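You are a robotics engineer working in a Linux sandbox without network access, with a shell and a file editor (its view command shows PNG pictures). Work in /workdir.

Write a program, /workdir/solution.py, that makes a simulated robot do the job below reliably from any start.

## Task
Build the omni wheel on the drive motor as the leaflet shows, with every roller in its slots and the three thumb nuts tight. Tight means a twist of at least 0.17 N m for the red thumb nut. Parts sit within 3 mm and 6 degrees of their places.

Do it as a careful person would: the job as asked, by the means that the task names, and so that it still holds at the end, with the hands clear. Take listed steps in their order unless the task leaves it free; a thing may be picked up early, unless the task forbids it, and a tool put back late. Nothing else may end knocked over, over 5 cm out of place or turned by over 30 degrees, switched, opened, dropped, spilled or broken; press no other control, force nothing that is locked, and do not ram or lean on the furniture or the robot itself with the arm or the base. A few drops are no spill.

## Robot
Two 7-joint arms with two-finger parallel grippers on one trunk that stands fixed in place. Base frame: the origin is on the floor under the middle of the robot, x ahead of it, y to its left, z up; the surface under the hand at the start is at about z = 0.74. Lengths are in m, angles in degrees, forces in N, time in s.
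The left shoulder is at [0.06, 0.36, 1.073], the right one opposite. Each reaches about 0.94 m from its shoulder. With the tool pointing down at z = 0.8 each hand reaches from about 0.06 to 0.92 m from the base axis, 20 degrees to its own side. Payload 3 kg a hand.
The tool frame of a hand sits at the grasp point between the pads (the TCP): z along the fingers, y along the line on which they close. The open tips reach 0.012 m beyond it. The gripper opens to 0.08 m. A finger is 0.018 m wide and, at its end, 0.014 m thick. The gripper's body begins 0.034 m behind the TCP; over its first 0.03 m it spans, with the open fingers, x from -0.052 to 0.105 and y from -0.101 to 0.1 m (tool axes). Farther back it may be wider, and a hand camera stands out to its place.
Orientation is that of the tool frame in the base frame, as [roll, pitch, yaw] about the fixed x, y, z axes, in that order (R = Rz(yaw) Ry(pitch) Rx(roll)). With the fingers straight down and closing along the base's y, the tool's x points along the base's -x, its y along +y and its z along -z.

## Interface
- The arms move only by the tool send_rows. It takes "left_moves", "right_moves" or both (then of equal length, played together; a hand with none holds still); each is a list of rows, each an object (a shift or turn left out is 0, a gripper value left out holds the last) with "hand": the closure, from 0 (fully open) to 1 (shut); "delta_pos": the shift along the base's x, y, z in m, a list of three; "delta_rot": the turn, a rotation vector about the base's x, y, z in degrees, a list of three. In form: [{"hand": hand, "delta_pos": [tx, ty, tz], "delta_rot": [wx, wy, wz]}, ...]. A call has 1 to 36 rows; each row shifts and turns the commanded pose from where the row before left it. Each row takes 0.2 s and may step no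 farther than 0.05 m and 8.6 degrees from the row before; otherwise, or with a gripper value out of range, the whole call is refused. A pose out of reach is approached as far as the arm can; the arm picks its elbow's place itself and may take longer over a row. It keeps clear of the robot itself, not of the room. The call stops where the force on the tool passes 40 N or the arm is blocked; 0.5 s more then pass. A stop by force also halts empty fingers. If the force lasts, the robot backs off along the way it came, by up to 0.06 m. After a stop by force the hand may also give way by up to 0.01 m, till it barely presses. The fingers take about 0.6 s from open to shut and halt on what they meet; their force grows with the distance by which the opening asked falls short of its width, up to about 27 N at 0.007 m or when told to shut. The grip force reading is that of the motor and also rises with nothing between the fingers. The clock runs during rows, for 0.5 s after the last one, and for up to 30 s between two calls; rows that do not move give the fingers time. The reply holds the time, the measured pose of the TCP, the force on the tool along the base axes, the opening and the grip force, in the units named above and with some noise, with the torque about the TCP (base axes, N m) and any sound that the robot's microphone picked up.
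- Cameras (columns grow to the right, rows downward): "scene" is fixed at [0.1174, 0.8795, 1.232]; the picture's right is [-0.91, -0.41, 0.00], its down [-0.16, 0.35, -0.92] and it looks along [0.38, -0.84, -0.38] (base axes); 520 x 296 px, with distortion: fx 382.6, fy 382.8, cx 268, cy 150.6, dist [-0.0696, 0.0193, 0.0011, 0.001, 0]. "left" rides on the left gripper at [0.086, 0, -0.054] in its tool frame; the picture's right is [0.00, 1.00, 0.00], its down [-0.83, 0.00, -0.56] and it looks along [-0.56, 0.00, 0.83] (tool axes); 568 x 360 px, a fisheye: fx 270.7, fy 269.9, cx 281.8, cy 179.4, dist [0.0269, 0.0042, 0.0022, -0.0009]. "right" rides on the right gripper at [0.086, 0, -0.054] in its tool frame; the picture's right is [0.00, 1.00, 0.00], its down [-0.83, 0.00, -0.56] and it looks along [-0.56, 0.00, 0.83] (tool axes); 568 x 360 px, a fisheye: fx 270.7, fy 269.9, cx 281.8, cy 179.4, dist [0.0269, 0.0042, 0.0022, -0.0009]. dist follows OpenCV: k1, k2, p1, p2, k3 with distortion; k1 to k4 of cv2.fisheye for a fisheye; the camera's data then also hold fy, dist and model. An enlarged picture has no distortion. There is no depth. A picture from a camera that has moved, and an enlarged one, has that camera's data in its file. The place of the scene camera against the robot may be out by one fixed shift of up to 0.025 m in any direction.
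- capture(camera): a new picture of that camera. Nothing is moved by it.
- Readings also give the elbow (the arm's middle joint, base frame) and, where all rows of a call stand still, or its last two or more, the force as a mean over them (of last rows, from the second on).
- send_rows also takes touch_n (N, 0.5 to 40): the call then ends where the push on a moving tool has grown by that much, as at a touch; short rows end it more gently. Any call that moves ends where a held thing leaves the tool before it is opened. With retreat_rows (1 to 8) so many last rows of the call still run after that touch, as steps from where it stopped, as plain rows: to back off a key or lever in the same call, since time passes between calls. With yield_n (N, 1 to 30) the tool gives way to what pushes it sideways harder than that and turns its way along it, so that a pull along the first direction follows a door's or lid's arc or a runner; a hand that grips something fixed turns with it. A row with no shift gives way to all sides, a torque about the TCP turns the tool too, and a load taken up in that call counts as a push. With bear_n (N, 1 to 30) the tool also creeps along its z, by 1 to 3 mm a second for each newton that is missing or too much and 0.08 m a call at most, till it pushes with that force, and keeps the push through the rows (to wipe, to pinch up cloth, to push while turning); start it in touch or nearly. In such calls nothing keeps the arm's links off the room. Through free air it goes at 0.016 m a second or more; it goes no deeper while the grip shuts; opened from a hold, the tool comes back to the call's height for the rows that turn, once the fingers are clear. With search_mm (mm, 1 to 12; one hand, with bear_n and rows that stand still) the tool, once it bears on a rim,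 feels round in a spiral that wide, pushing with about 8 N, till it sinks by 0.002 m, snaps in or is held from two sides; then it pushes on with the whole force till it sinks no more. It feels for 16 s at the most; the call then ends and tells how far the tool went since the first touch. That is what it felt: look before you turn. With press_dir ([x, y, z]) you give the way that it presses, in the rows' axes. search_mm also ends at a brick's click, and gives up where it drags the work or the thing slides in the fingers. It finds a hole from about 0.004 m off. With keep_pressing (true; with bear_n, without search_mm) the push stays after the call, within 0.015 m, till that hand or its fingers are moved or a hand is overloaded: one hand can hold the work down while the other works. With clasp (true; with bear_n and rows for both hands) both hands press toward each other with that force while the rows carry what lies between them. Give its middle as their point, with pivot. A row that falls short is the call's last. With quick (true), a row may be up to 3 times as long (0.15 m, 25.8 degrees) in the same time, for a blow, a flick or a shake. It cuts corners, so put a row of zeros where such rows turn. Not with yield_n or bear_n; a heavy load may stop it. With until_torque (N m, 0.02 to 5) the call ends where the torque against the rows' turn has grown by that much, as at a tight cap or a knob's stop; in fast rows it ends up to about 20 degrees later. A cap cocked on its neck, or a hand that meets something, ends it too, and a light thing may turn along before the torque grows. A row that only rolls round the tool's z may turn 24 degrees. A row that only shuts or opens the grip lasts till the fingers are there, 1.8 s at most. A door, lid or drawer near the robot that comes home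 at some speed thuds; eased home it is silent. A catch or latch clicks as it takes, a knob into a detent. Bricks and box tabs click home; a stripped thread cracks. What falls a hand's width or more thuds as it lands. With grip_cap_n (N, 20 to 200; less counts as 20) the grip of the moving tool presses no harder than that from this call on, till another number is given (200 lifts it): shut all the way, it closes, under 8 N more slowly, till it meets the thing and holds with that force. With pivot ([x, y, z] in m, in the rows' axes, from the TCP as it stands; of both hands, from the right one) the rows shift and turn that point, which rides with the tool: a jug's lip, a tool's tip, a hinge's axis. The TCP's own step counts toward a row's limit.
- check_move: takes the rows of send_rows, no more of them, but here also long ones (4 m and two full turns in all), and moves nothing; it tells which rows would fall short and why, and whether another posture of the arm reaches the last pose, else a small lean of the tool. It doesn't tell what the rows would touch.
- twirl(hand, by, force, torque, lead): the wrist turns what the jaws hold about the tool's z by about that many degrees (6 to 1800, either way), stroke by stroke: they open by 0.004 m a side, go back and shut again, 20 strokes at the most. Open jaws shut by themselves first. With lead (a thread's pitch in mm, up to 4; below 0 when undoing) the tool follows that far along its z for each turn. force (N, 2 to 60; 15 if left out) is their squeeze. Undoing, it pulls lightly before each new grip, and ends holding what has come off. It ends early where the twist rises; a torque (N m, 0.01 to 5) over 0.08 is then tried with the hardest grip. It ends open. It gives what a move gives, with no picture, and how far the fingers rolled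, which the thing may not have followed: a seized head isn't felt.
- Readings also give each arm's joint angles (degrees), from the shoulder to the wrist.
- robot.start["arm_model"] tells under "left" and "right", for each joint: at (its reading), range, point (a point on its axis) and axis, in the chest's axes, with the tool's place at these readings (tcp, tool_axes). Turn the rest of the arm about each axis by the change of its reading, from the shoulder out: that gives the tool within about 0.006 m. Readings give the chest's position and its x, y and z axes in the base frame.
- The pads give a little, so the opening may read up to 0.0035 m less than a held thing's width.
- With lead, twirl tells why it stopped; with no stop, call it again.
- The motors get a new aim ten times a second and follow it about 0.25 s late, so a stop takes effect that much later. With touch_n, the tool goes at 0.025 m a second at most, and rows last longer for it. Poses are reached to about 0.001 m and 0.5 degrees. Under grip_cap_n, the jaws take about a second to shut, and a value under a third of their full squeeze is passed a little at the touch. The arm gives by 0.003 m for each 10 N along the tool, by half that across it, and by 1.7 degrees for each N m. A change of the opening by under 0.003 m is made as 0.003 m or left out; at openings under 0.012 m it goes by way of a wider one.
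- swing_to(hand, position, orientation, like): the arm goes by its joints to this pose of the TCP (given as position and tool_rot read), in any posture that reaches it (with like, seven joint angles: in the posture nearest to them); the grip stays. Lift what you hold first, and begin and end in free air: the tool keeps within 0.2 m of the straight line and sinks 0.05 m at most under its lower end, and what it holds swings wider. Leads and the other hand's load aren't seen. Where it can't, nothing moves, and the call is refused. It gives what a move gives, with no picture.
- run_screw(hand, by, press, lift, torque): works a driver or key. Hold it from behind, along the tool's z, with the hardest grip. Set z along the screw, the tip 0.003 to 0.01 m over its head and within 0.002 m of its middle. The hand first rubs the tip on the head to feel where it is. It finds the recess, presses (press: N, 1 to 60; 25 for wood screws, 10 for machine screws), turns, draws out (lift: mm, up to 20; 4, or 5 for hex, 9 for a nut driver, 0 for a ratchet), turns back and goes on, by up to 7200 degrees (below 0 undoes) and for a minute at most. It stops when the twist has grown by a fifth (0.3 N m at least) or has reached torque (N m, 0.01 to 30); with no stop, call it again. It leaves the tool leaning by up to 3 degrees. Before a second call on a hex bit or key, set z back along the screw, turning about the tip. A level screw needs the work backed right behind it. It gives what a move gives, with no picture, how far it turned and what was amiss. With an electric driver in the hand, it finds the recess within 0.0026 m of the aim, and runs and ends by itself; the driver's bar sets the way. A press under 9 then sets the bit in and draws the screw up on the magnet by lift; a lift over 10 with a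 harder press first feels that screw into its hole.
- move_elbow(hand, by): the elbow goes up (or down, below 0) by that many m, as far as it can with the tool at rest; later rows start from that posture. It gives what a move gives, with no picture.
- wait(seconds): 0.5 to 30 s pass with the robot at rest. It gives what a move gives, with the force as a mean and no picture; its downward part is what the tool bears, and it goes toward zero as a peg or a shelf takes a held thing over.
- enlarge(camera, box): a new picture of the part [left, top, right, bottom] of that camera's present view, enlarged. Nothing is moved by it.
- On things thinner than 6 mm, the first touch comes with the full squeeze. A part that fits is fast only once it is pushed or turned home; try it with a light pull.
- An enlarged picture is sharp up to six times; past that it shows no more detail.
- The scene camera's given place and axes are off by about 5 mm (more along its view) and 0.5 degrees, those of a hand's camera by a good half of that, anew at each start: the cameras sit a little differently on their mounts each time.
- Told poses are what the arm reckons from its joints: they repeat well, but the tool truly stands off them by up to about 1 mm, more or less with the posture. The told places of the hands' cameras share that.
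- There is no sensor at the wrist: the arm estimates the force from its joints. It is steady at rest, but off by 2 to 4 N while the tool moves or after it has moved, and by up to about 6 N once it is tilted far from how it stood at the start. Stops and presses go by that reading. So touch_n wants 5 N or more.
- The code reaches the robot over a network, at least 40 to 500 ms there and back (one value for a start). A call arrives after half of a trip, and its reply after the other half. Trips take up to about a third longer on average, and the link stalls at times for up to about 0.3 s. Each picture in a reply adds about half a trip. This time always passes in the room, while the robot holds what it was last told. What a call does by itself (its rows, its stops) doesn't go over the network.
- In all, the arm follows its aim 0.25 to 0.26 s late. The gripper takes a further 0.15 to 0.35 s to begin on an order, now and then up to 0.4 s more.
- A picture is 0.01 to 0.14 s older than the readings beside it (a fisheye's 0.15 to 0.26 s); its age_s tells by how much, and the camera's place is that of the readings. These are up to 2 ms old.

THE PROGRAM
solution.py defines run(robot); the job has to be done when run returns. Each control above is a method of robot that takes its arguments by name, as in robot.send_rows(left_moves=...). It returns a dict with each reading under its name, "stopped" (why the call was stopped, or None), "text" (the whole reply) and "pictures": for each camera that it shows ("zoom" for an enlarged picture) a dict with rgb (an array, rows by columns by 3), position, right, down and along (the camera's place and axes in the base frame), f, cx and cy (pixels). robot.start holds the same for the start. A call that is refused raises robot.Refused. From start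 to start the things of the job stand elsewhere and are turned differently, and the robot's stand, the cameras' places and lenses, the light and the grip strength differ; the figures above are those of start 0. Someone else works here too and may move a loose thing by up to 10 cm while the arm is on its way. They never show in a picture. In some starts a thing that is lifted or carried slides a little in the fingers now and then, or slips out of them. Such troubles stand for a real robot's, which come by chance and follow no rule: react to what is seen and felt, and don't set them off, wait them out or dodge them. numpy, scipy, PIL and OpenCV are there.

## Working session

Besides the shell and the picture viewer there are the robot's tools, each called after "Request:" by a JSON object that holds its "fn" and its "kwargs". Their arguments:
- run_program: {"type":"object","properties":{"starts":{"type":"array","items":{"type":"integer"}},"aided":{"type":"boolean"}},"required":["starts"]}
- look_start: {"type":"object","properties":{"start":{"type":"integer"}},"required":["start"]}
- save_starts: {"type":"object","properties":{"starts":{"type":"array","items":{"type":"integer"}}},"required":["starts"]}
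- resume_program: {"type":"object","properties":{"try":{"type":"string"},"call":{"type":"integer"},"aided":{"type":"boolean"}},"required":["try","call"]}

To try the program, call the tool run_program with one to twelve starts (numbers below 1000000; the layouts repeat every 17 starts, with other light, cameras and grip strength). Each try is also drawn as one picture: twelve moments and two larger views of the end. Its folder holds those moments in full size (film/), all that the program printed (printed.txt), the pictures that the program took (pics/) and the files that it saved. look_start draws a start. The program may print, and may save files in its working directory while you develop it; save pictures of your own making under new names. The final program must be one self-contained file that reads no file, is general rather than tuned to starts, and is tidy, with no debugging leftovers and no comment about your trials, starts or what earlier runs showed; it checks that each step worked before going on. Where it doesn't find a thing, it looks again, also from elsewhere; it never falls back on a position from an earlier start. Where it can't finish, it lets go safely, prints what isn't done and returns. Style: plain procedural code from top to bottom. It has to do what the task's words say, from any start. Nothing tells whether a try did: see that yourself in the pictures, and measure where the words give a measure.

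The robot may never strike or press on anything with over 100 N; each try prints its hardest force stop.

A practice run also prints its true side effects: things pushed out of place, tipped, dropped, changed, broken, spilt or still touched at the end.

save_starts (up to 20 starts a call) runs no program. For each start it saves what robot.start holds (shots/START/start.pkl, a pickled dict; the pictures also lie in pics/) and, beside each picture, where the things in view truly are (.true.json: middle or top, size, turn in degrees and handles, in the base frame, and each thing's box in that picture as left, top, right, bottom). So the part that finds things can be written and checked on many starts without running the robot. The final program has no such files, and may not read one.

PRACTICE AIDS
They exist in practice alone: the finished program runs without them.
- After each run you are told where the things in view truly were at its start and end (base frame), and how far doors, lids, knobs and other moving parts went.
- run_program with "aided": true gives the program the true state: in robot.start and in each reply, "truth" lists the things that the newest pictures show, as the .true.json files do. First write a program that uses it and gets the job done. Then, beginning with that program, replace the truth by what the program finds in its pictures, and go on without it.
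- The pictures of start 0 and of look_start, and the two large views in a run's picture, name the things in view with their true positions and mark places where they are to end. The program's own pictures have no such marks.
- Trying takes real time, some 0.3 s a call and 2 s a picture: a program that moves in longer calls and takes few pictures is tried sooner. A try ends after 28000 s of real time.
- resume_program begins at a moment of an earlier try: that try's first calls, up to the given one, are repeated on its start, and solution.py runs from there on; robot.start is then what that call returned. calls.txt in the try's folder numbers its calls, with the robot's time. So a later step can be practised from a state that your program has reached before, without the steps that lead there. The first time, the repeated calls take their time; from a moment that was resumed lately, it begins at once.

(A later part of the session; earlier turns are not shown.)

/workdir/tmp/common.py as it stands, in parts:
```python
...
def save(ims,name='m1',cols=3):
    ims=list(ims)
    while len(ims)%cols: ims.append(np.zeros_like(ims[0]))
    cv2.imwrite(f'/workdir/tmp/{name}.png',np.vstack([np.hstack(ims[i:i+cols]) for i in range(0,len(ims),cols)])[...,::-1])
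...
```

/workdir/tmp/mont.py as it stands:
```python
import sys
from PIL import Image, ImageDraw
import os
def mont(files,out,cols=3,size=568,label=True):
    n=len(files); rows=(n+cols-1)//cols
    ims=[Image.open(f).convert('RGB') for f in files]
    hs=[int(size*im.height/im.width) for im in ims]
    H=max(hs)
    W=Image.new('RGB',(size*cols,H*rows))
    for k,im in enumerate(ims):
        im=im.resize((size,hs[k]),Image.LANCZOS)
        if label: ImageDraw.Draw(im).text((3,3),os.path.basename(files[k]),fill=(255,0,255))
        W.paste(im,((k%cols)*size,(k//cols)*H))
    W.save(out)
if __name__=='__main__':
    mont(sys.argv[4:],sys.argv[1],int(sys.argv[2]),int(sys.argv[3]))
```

View /workdir/tmp/m0.png

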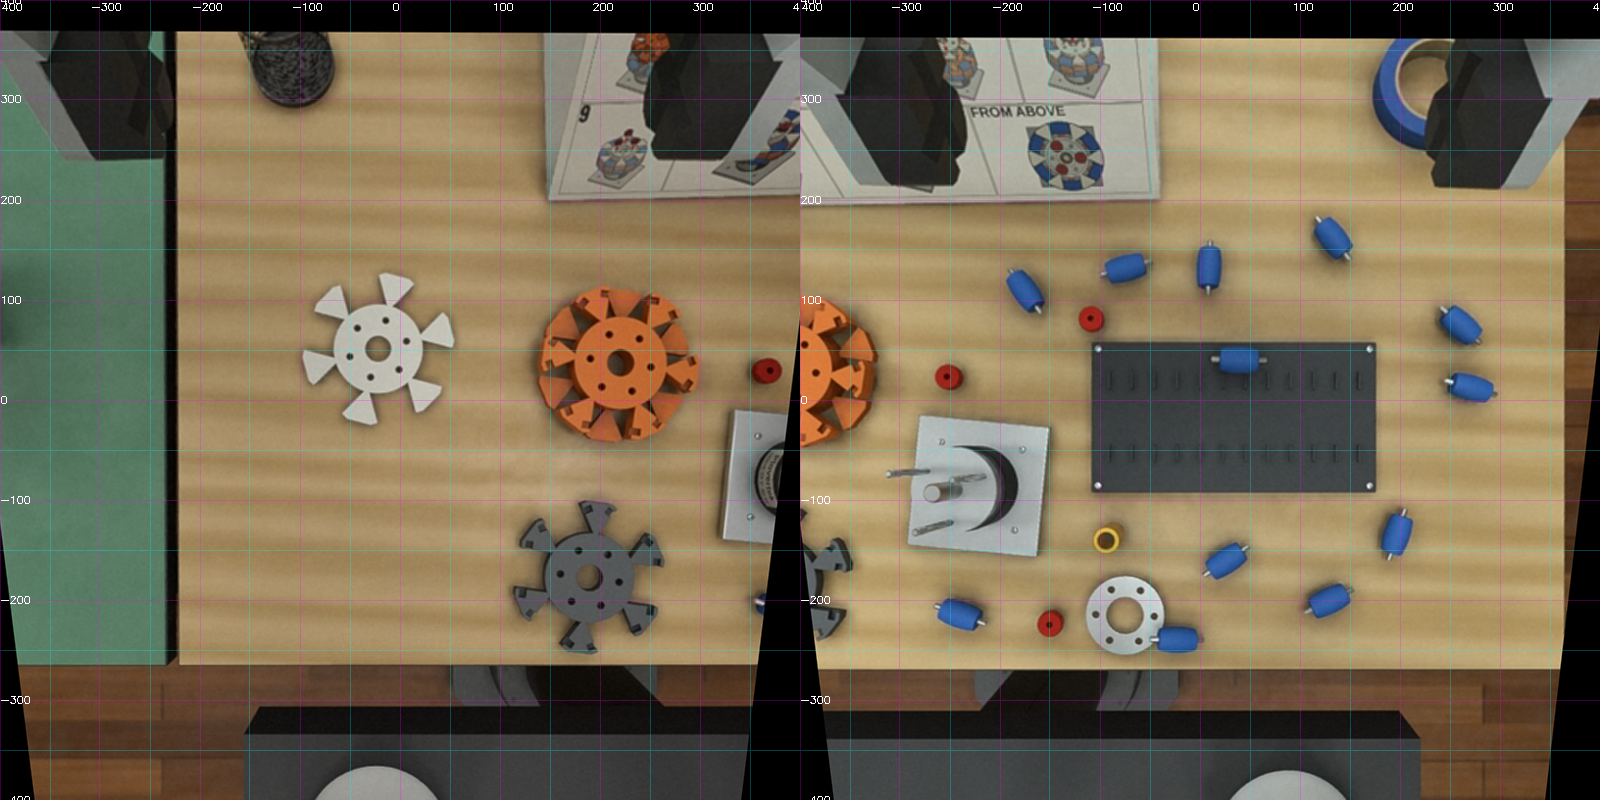

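View /workdir/tmp/leaf1.png

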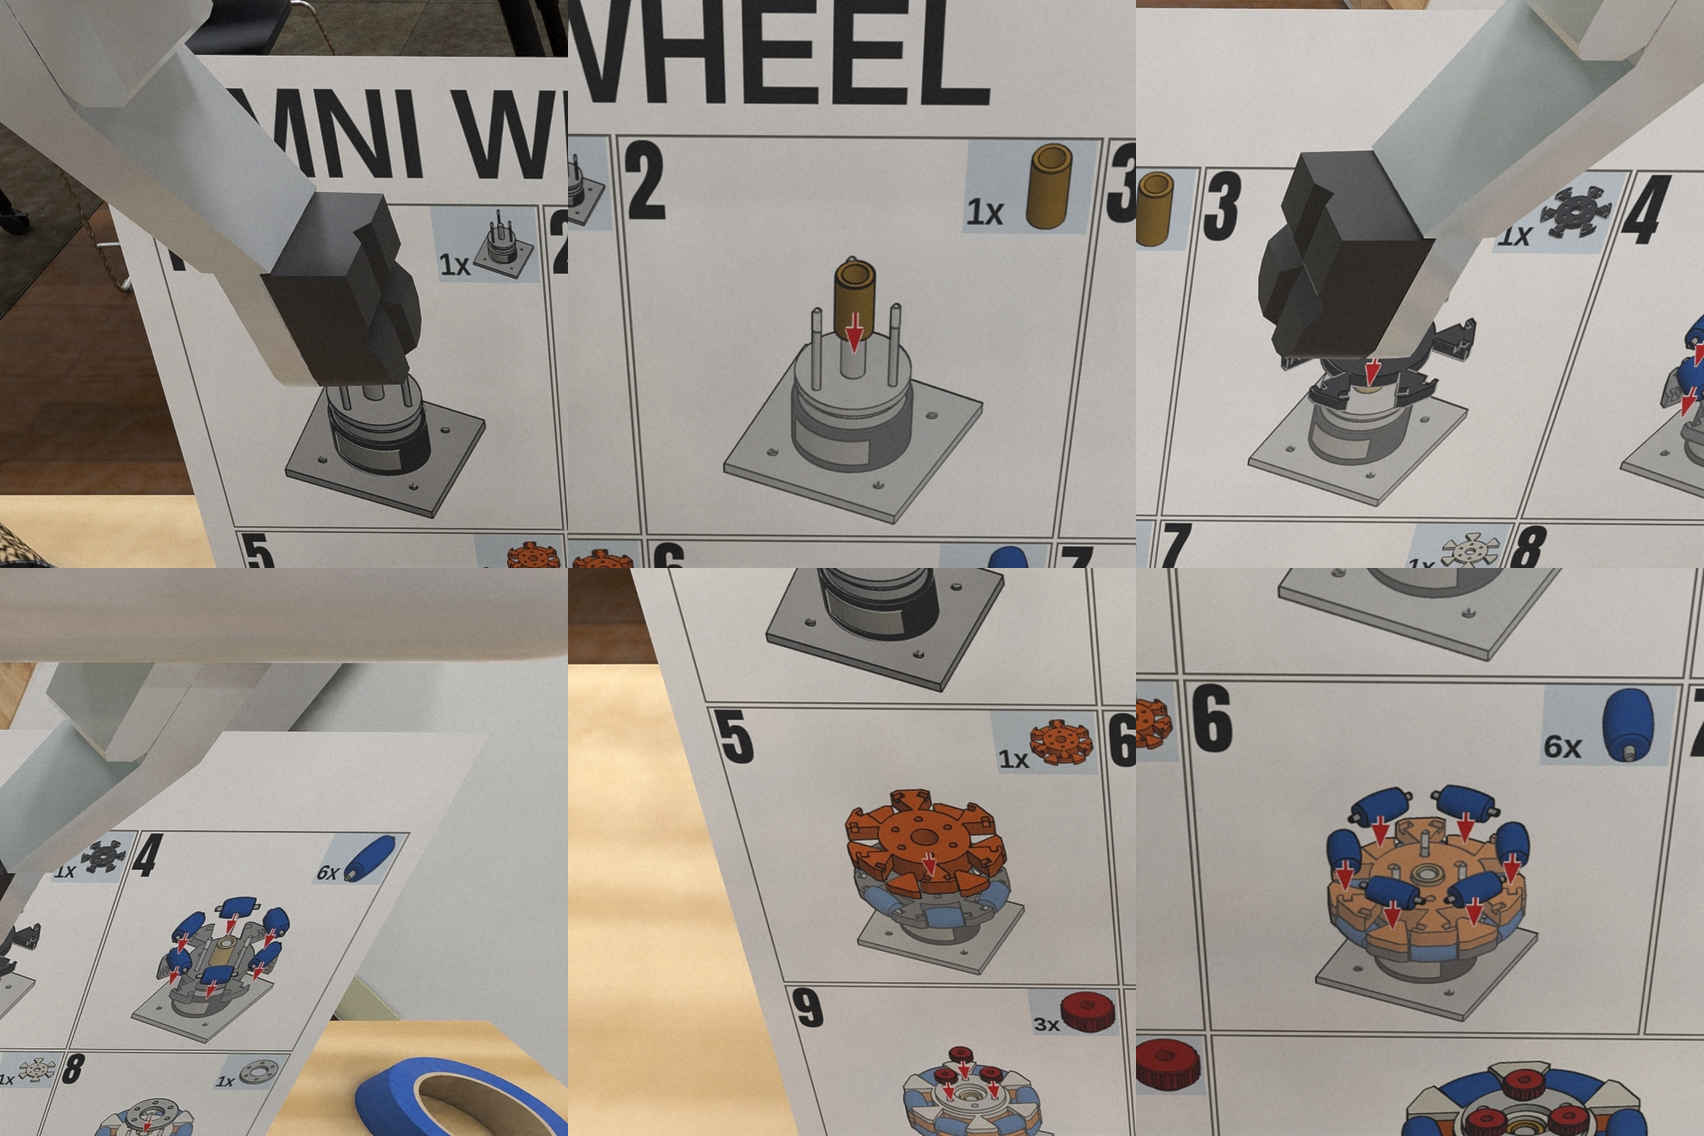

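View /workdir/tmp/leaf2.png

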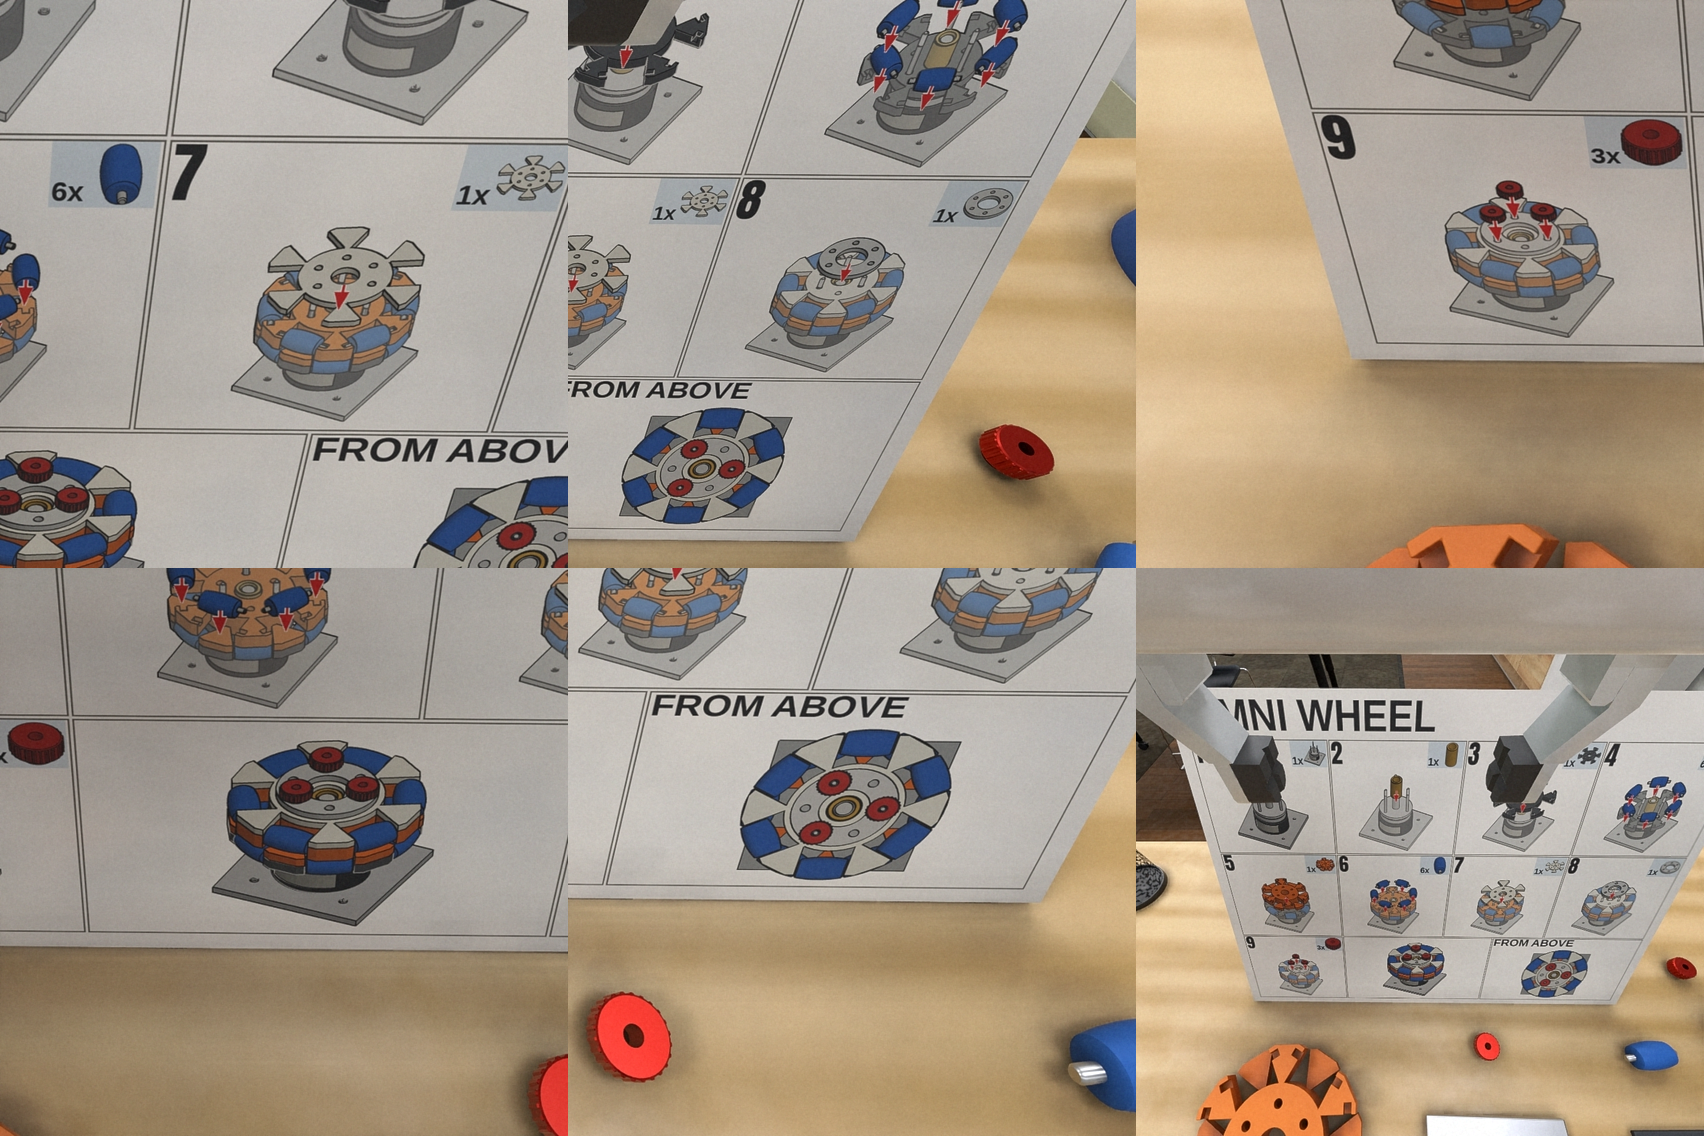

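```bash
cd /workdir/tmp && cat > b.py <<'E'
from common import *
D={d['name']:d for d in pickle.load(open('/workdir/runs/006_start0/data.pkl','rb'))}
print(list(D))
ims=[cv2.resize(D[n]['rgb'],(440,440),interpolation=cv2.INTER_AREA) for n in ['orange_0','orange_1','grey_0','grey_1','motor_0','motor_1','motor_2','ring_a0','ring_a1','nut0','nut1','nut2']]
save(ims,'m1',4)
E
python3 b.py; ls ../runs/005_start11 ../runs/004_start11
```

```text
['fopen-1', 'fopen1', 'white_a0', 'white_a1', 'white_a2', 'white_a3', 'white_b0', 'white_b1', 'white_c0', 'white_c1', 'white_c2', 'white_c3', 'fshut', 'orange_0', 'orange_1', 'grey_0', 'grey_1', 'motor_0', 'motor_1', 'motor_2', 'fopen-1R', 'fopen1R', 'ring_a0', 'ring_a1', 'ring_a2', 'nut0', 'nut1', 'nut2']
../runs/004_start11:
bush_side.pkl
bush_side.png
bush_top.pkl
bush_top.png
calls.txt
film
film.png
grey_side.pkl
grey_side.png
grey_top.pkl
grey_top.png
motor_side.pkl
motor_side.png
motor_top.pkl
motor_top.png
orange_side.pkl
orange_side.png
orange_top.pkl
orange_top.png
pics
printed.txt
ring_side.pkl
ring_side.png
ring_top.pkl
ring_top.png
solution.py
white_side.pkl
white_side.png
white_top.pkl
white_top.png

../runs/005_start11:
calls.txt
film
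film.png
fing0.pkl
fing0.png
fing1.pkl
fing1.png
fing2.pkl
fing2.png
fing3.pkl
fing3.png
fing4.pkl
fing4.png
fing5.pkl
fing5.png
fing6.pkl
fing6.png
hand0.pkl
hand0.png
hand0_pose.pkl
hand1.pkl
hand1.png
hand1_pose.pkl
hand2.pkl
hand2.png
hand2_pose.pkl
pics
printed.txt
roller0.pkl
roller0.png
roller1.pkl
roller1.png
roller2.pkl
roller2.png
solution.py
```

View /workdir/tmp/m1.png

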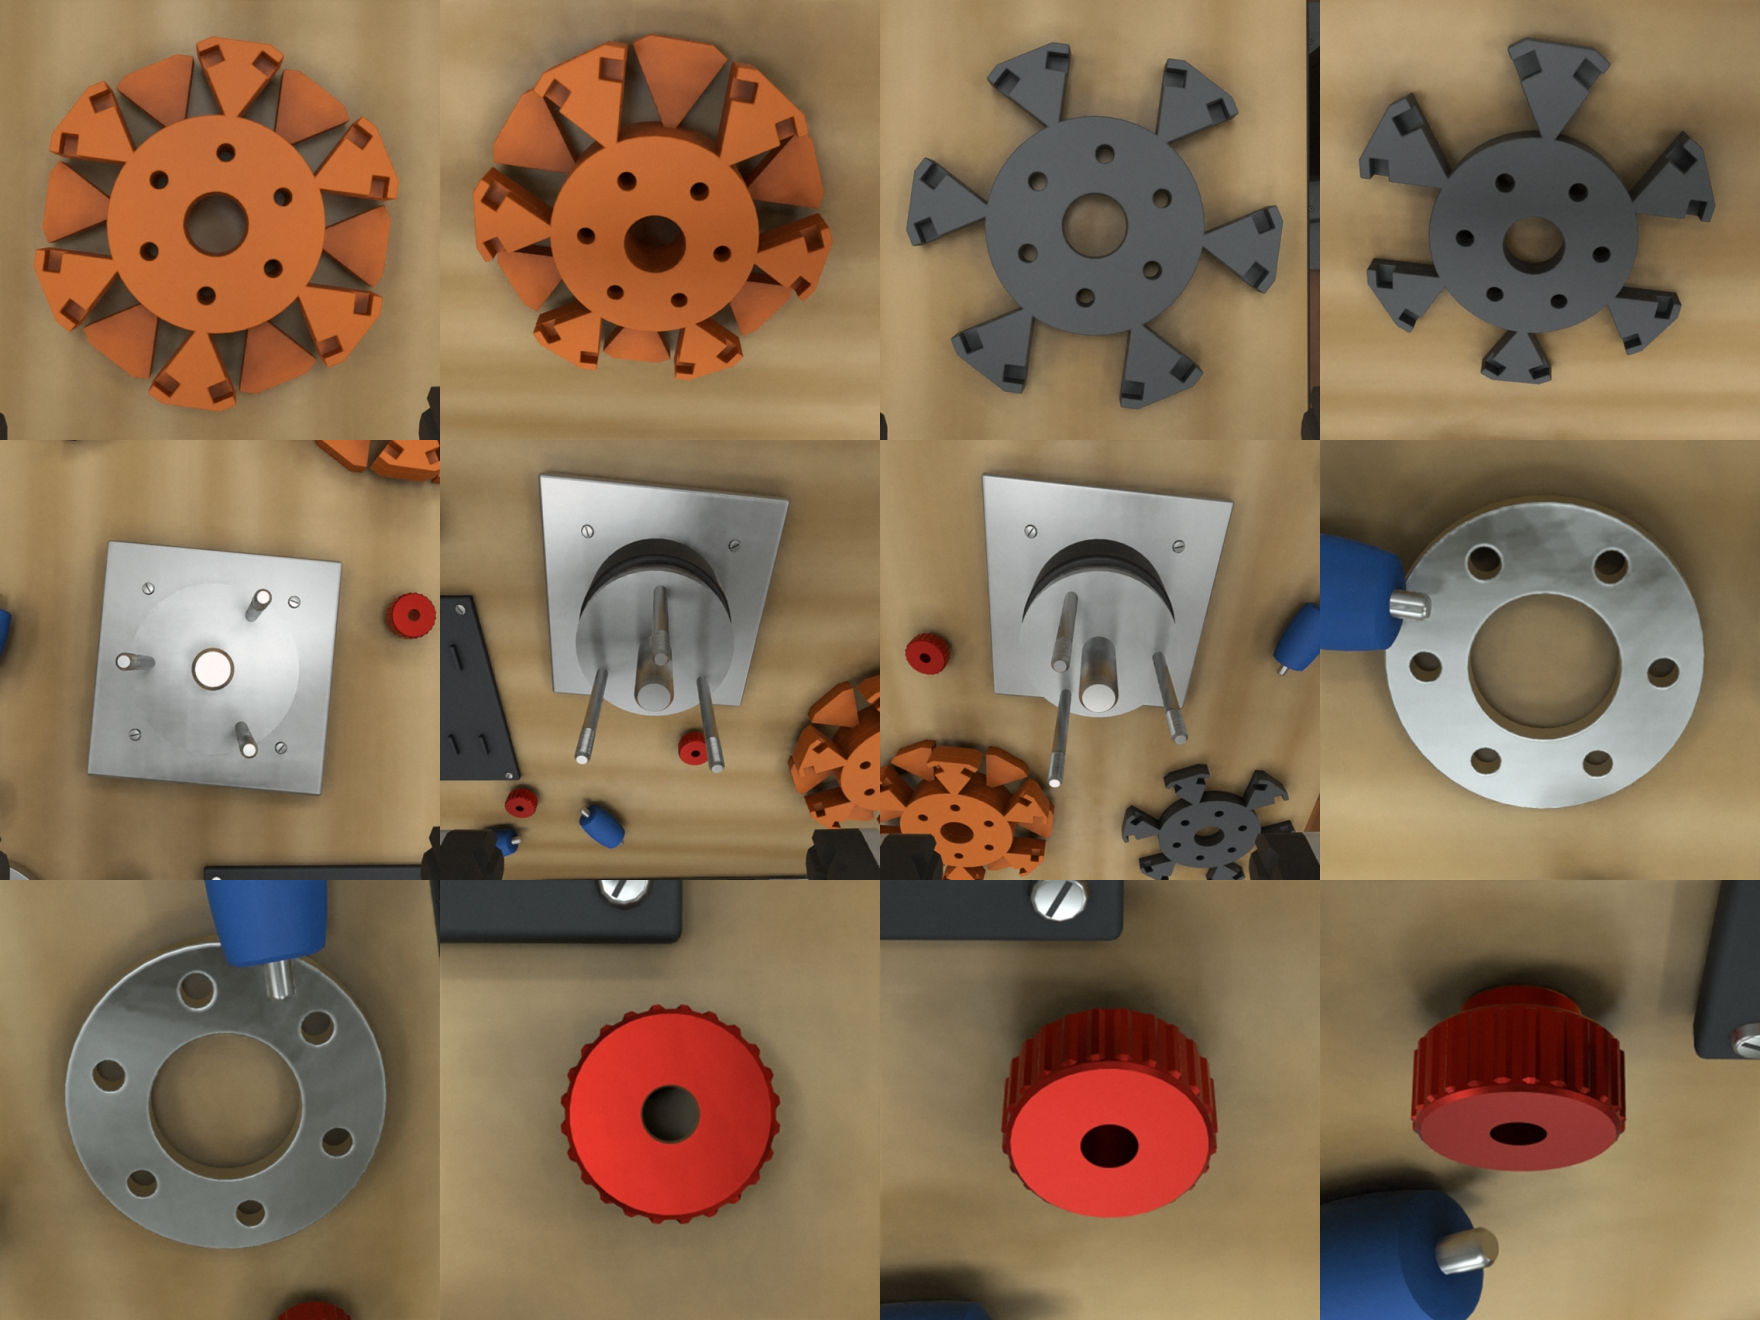

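```bash
cd /workdir/tmp && R=../runs/005_start11 && python3 mont.py m2.png 4 400 $R/fing0.png $R/fing2.png $R/fing4.png $R/fing6.png $R/hand0.png $R/roller0.png $R/roller1.png $R/roller2.png
```

```text
(no output)
```

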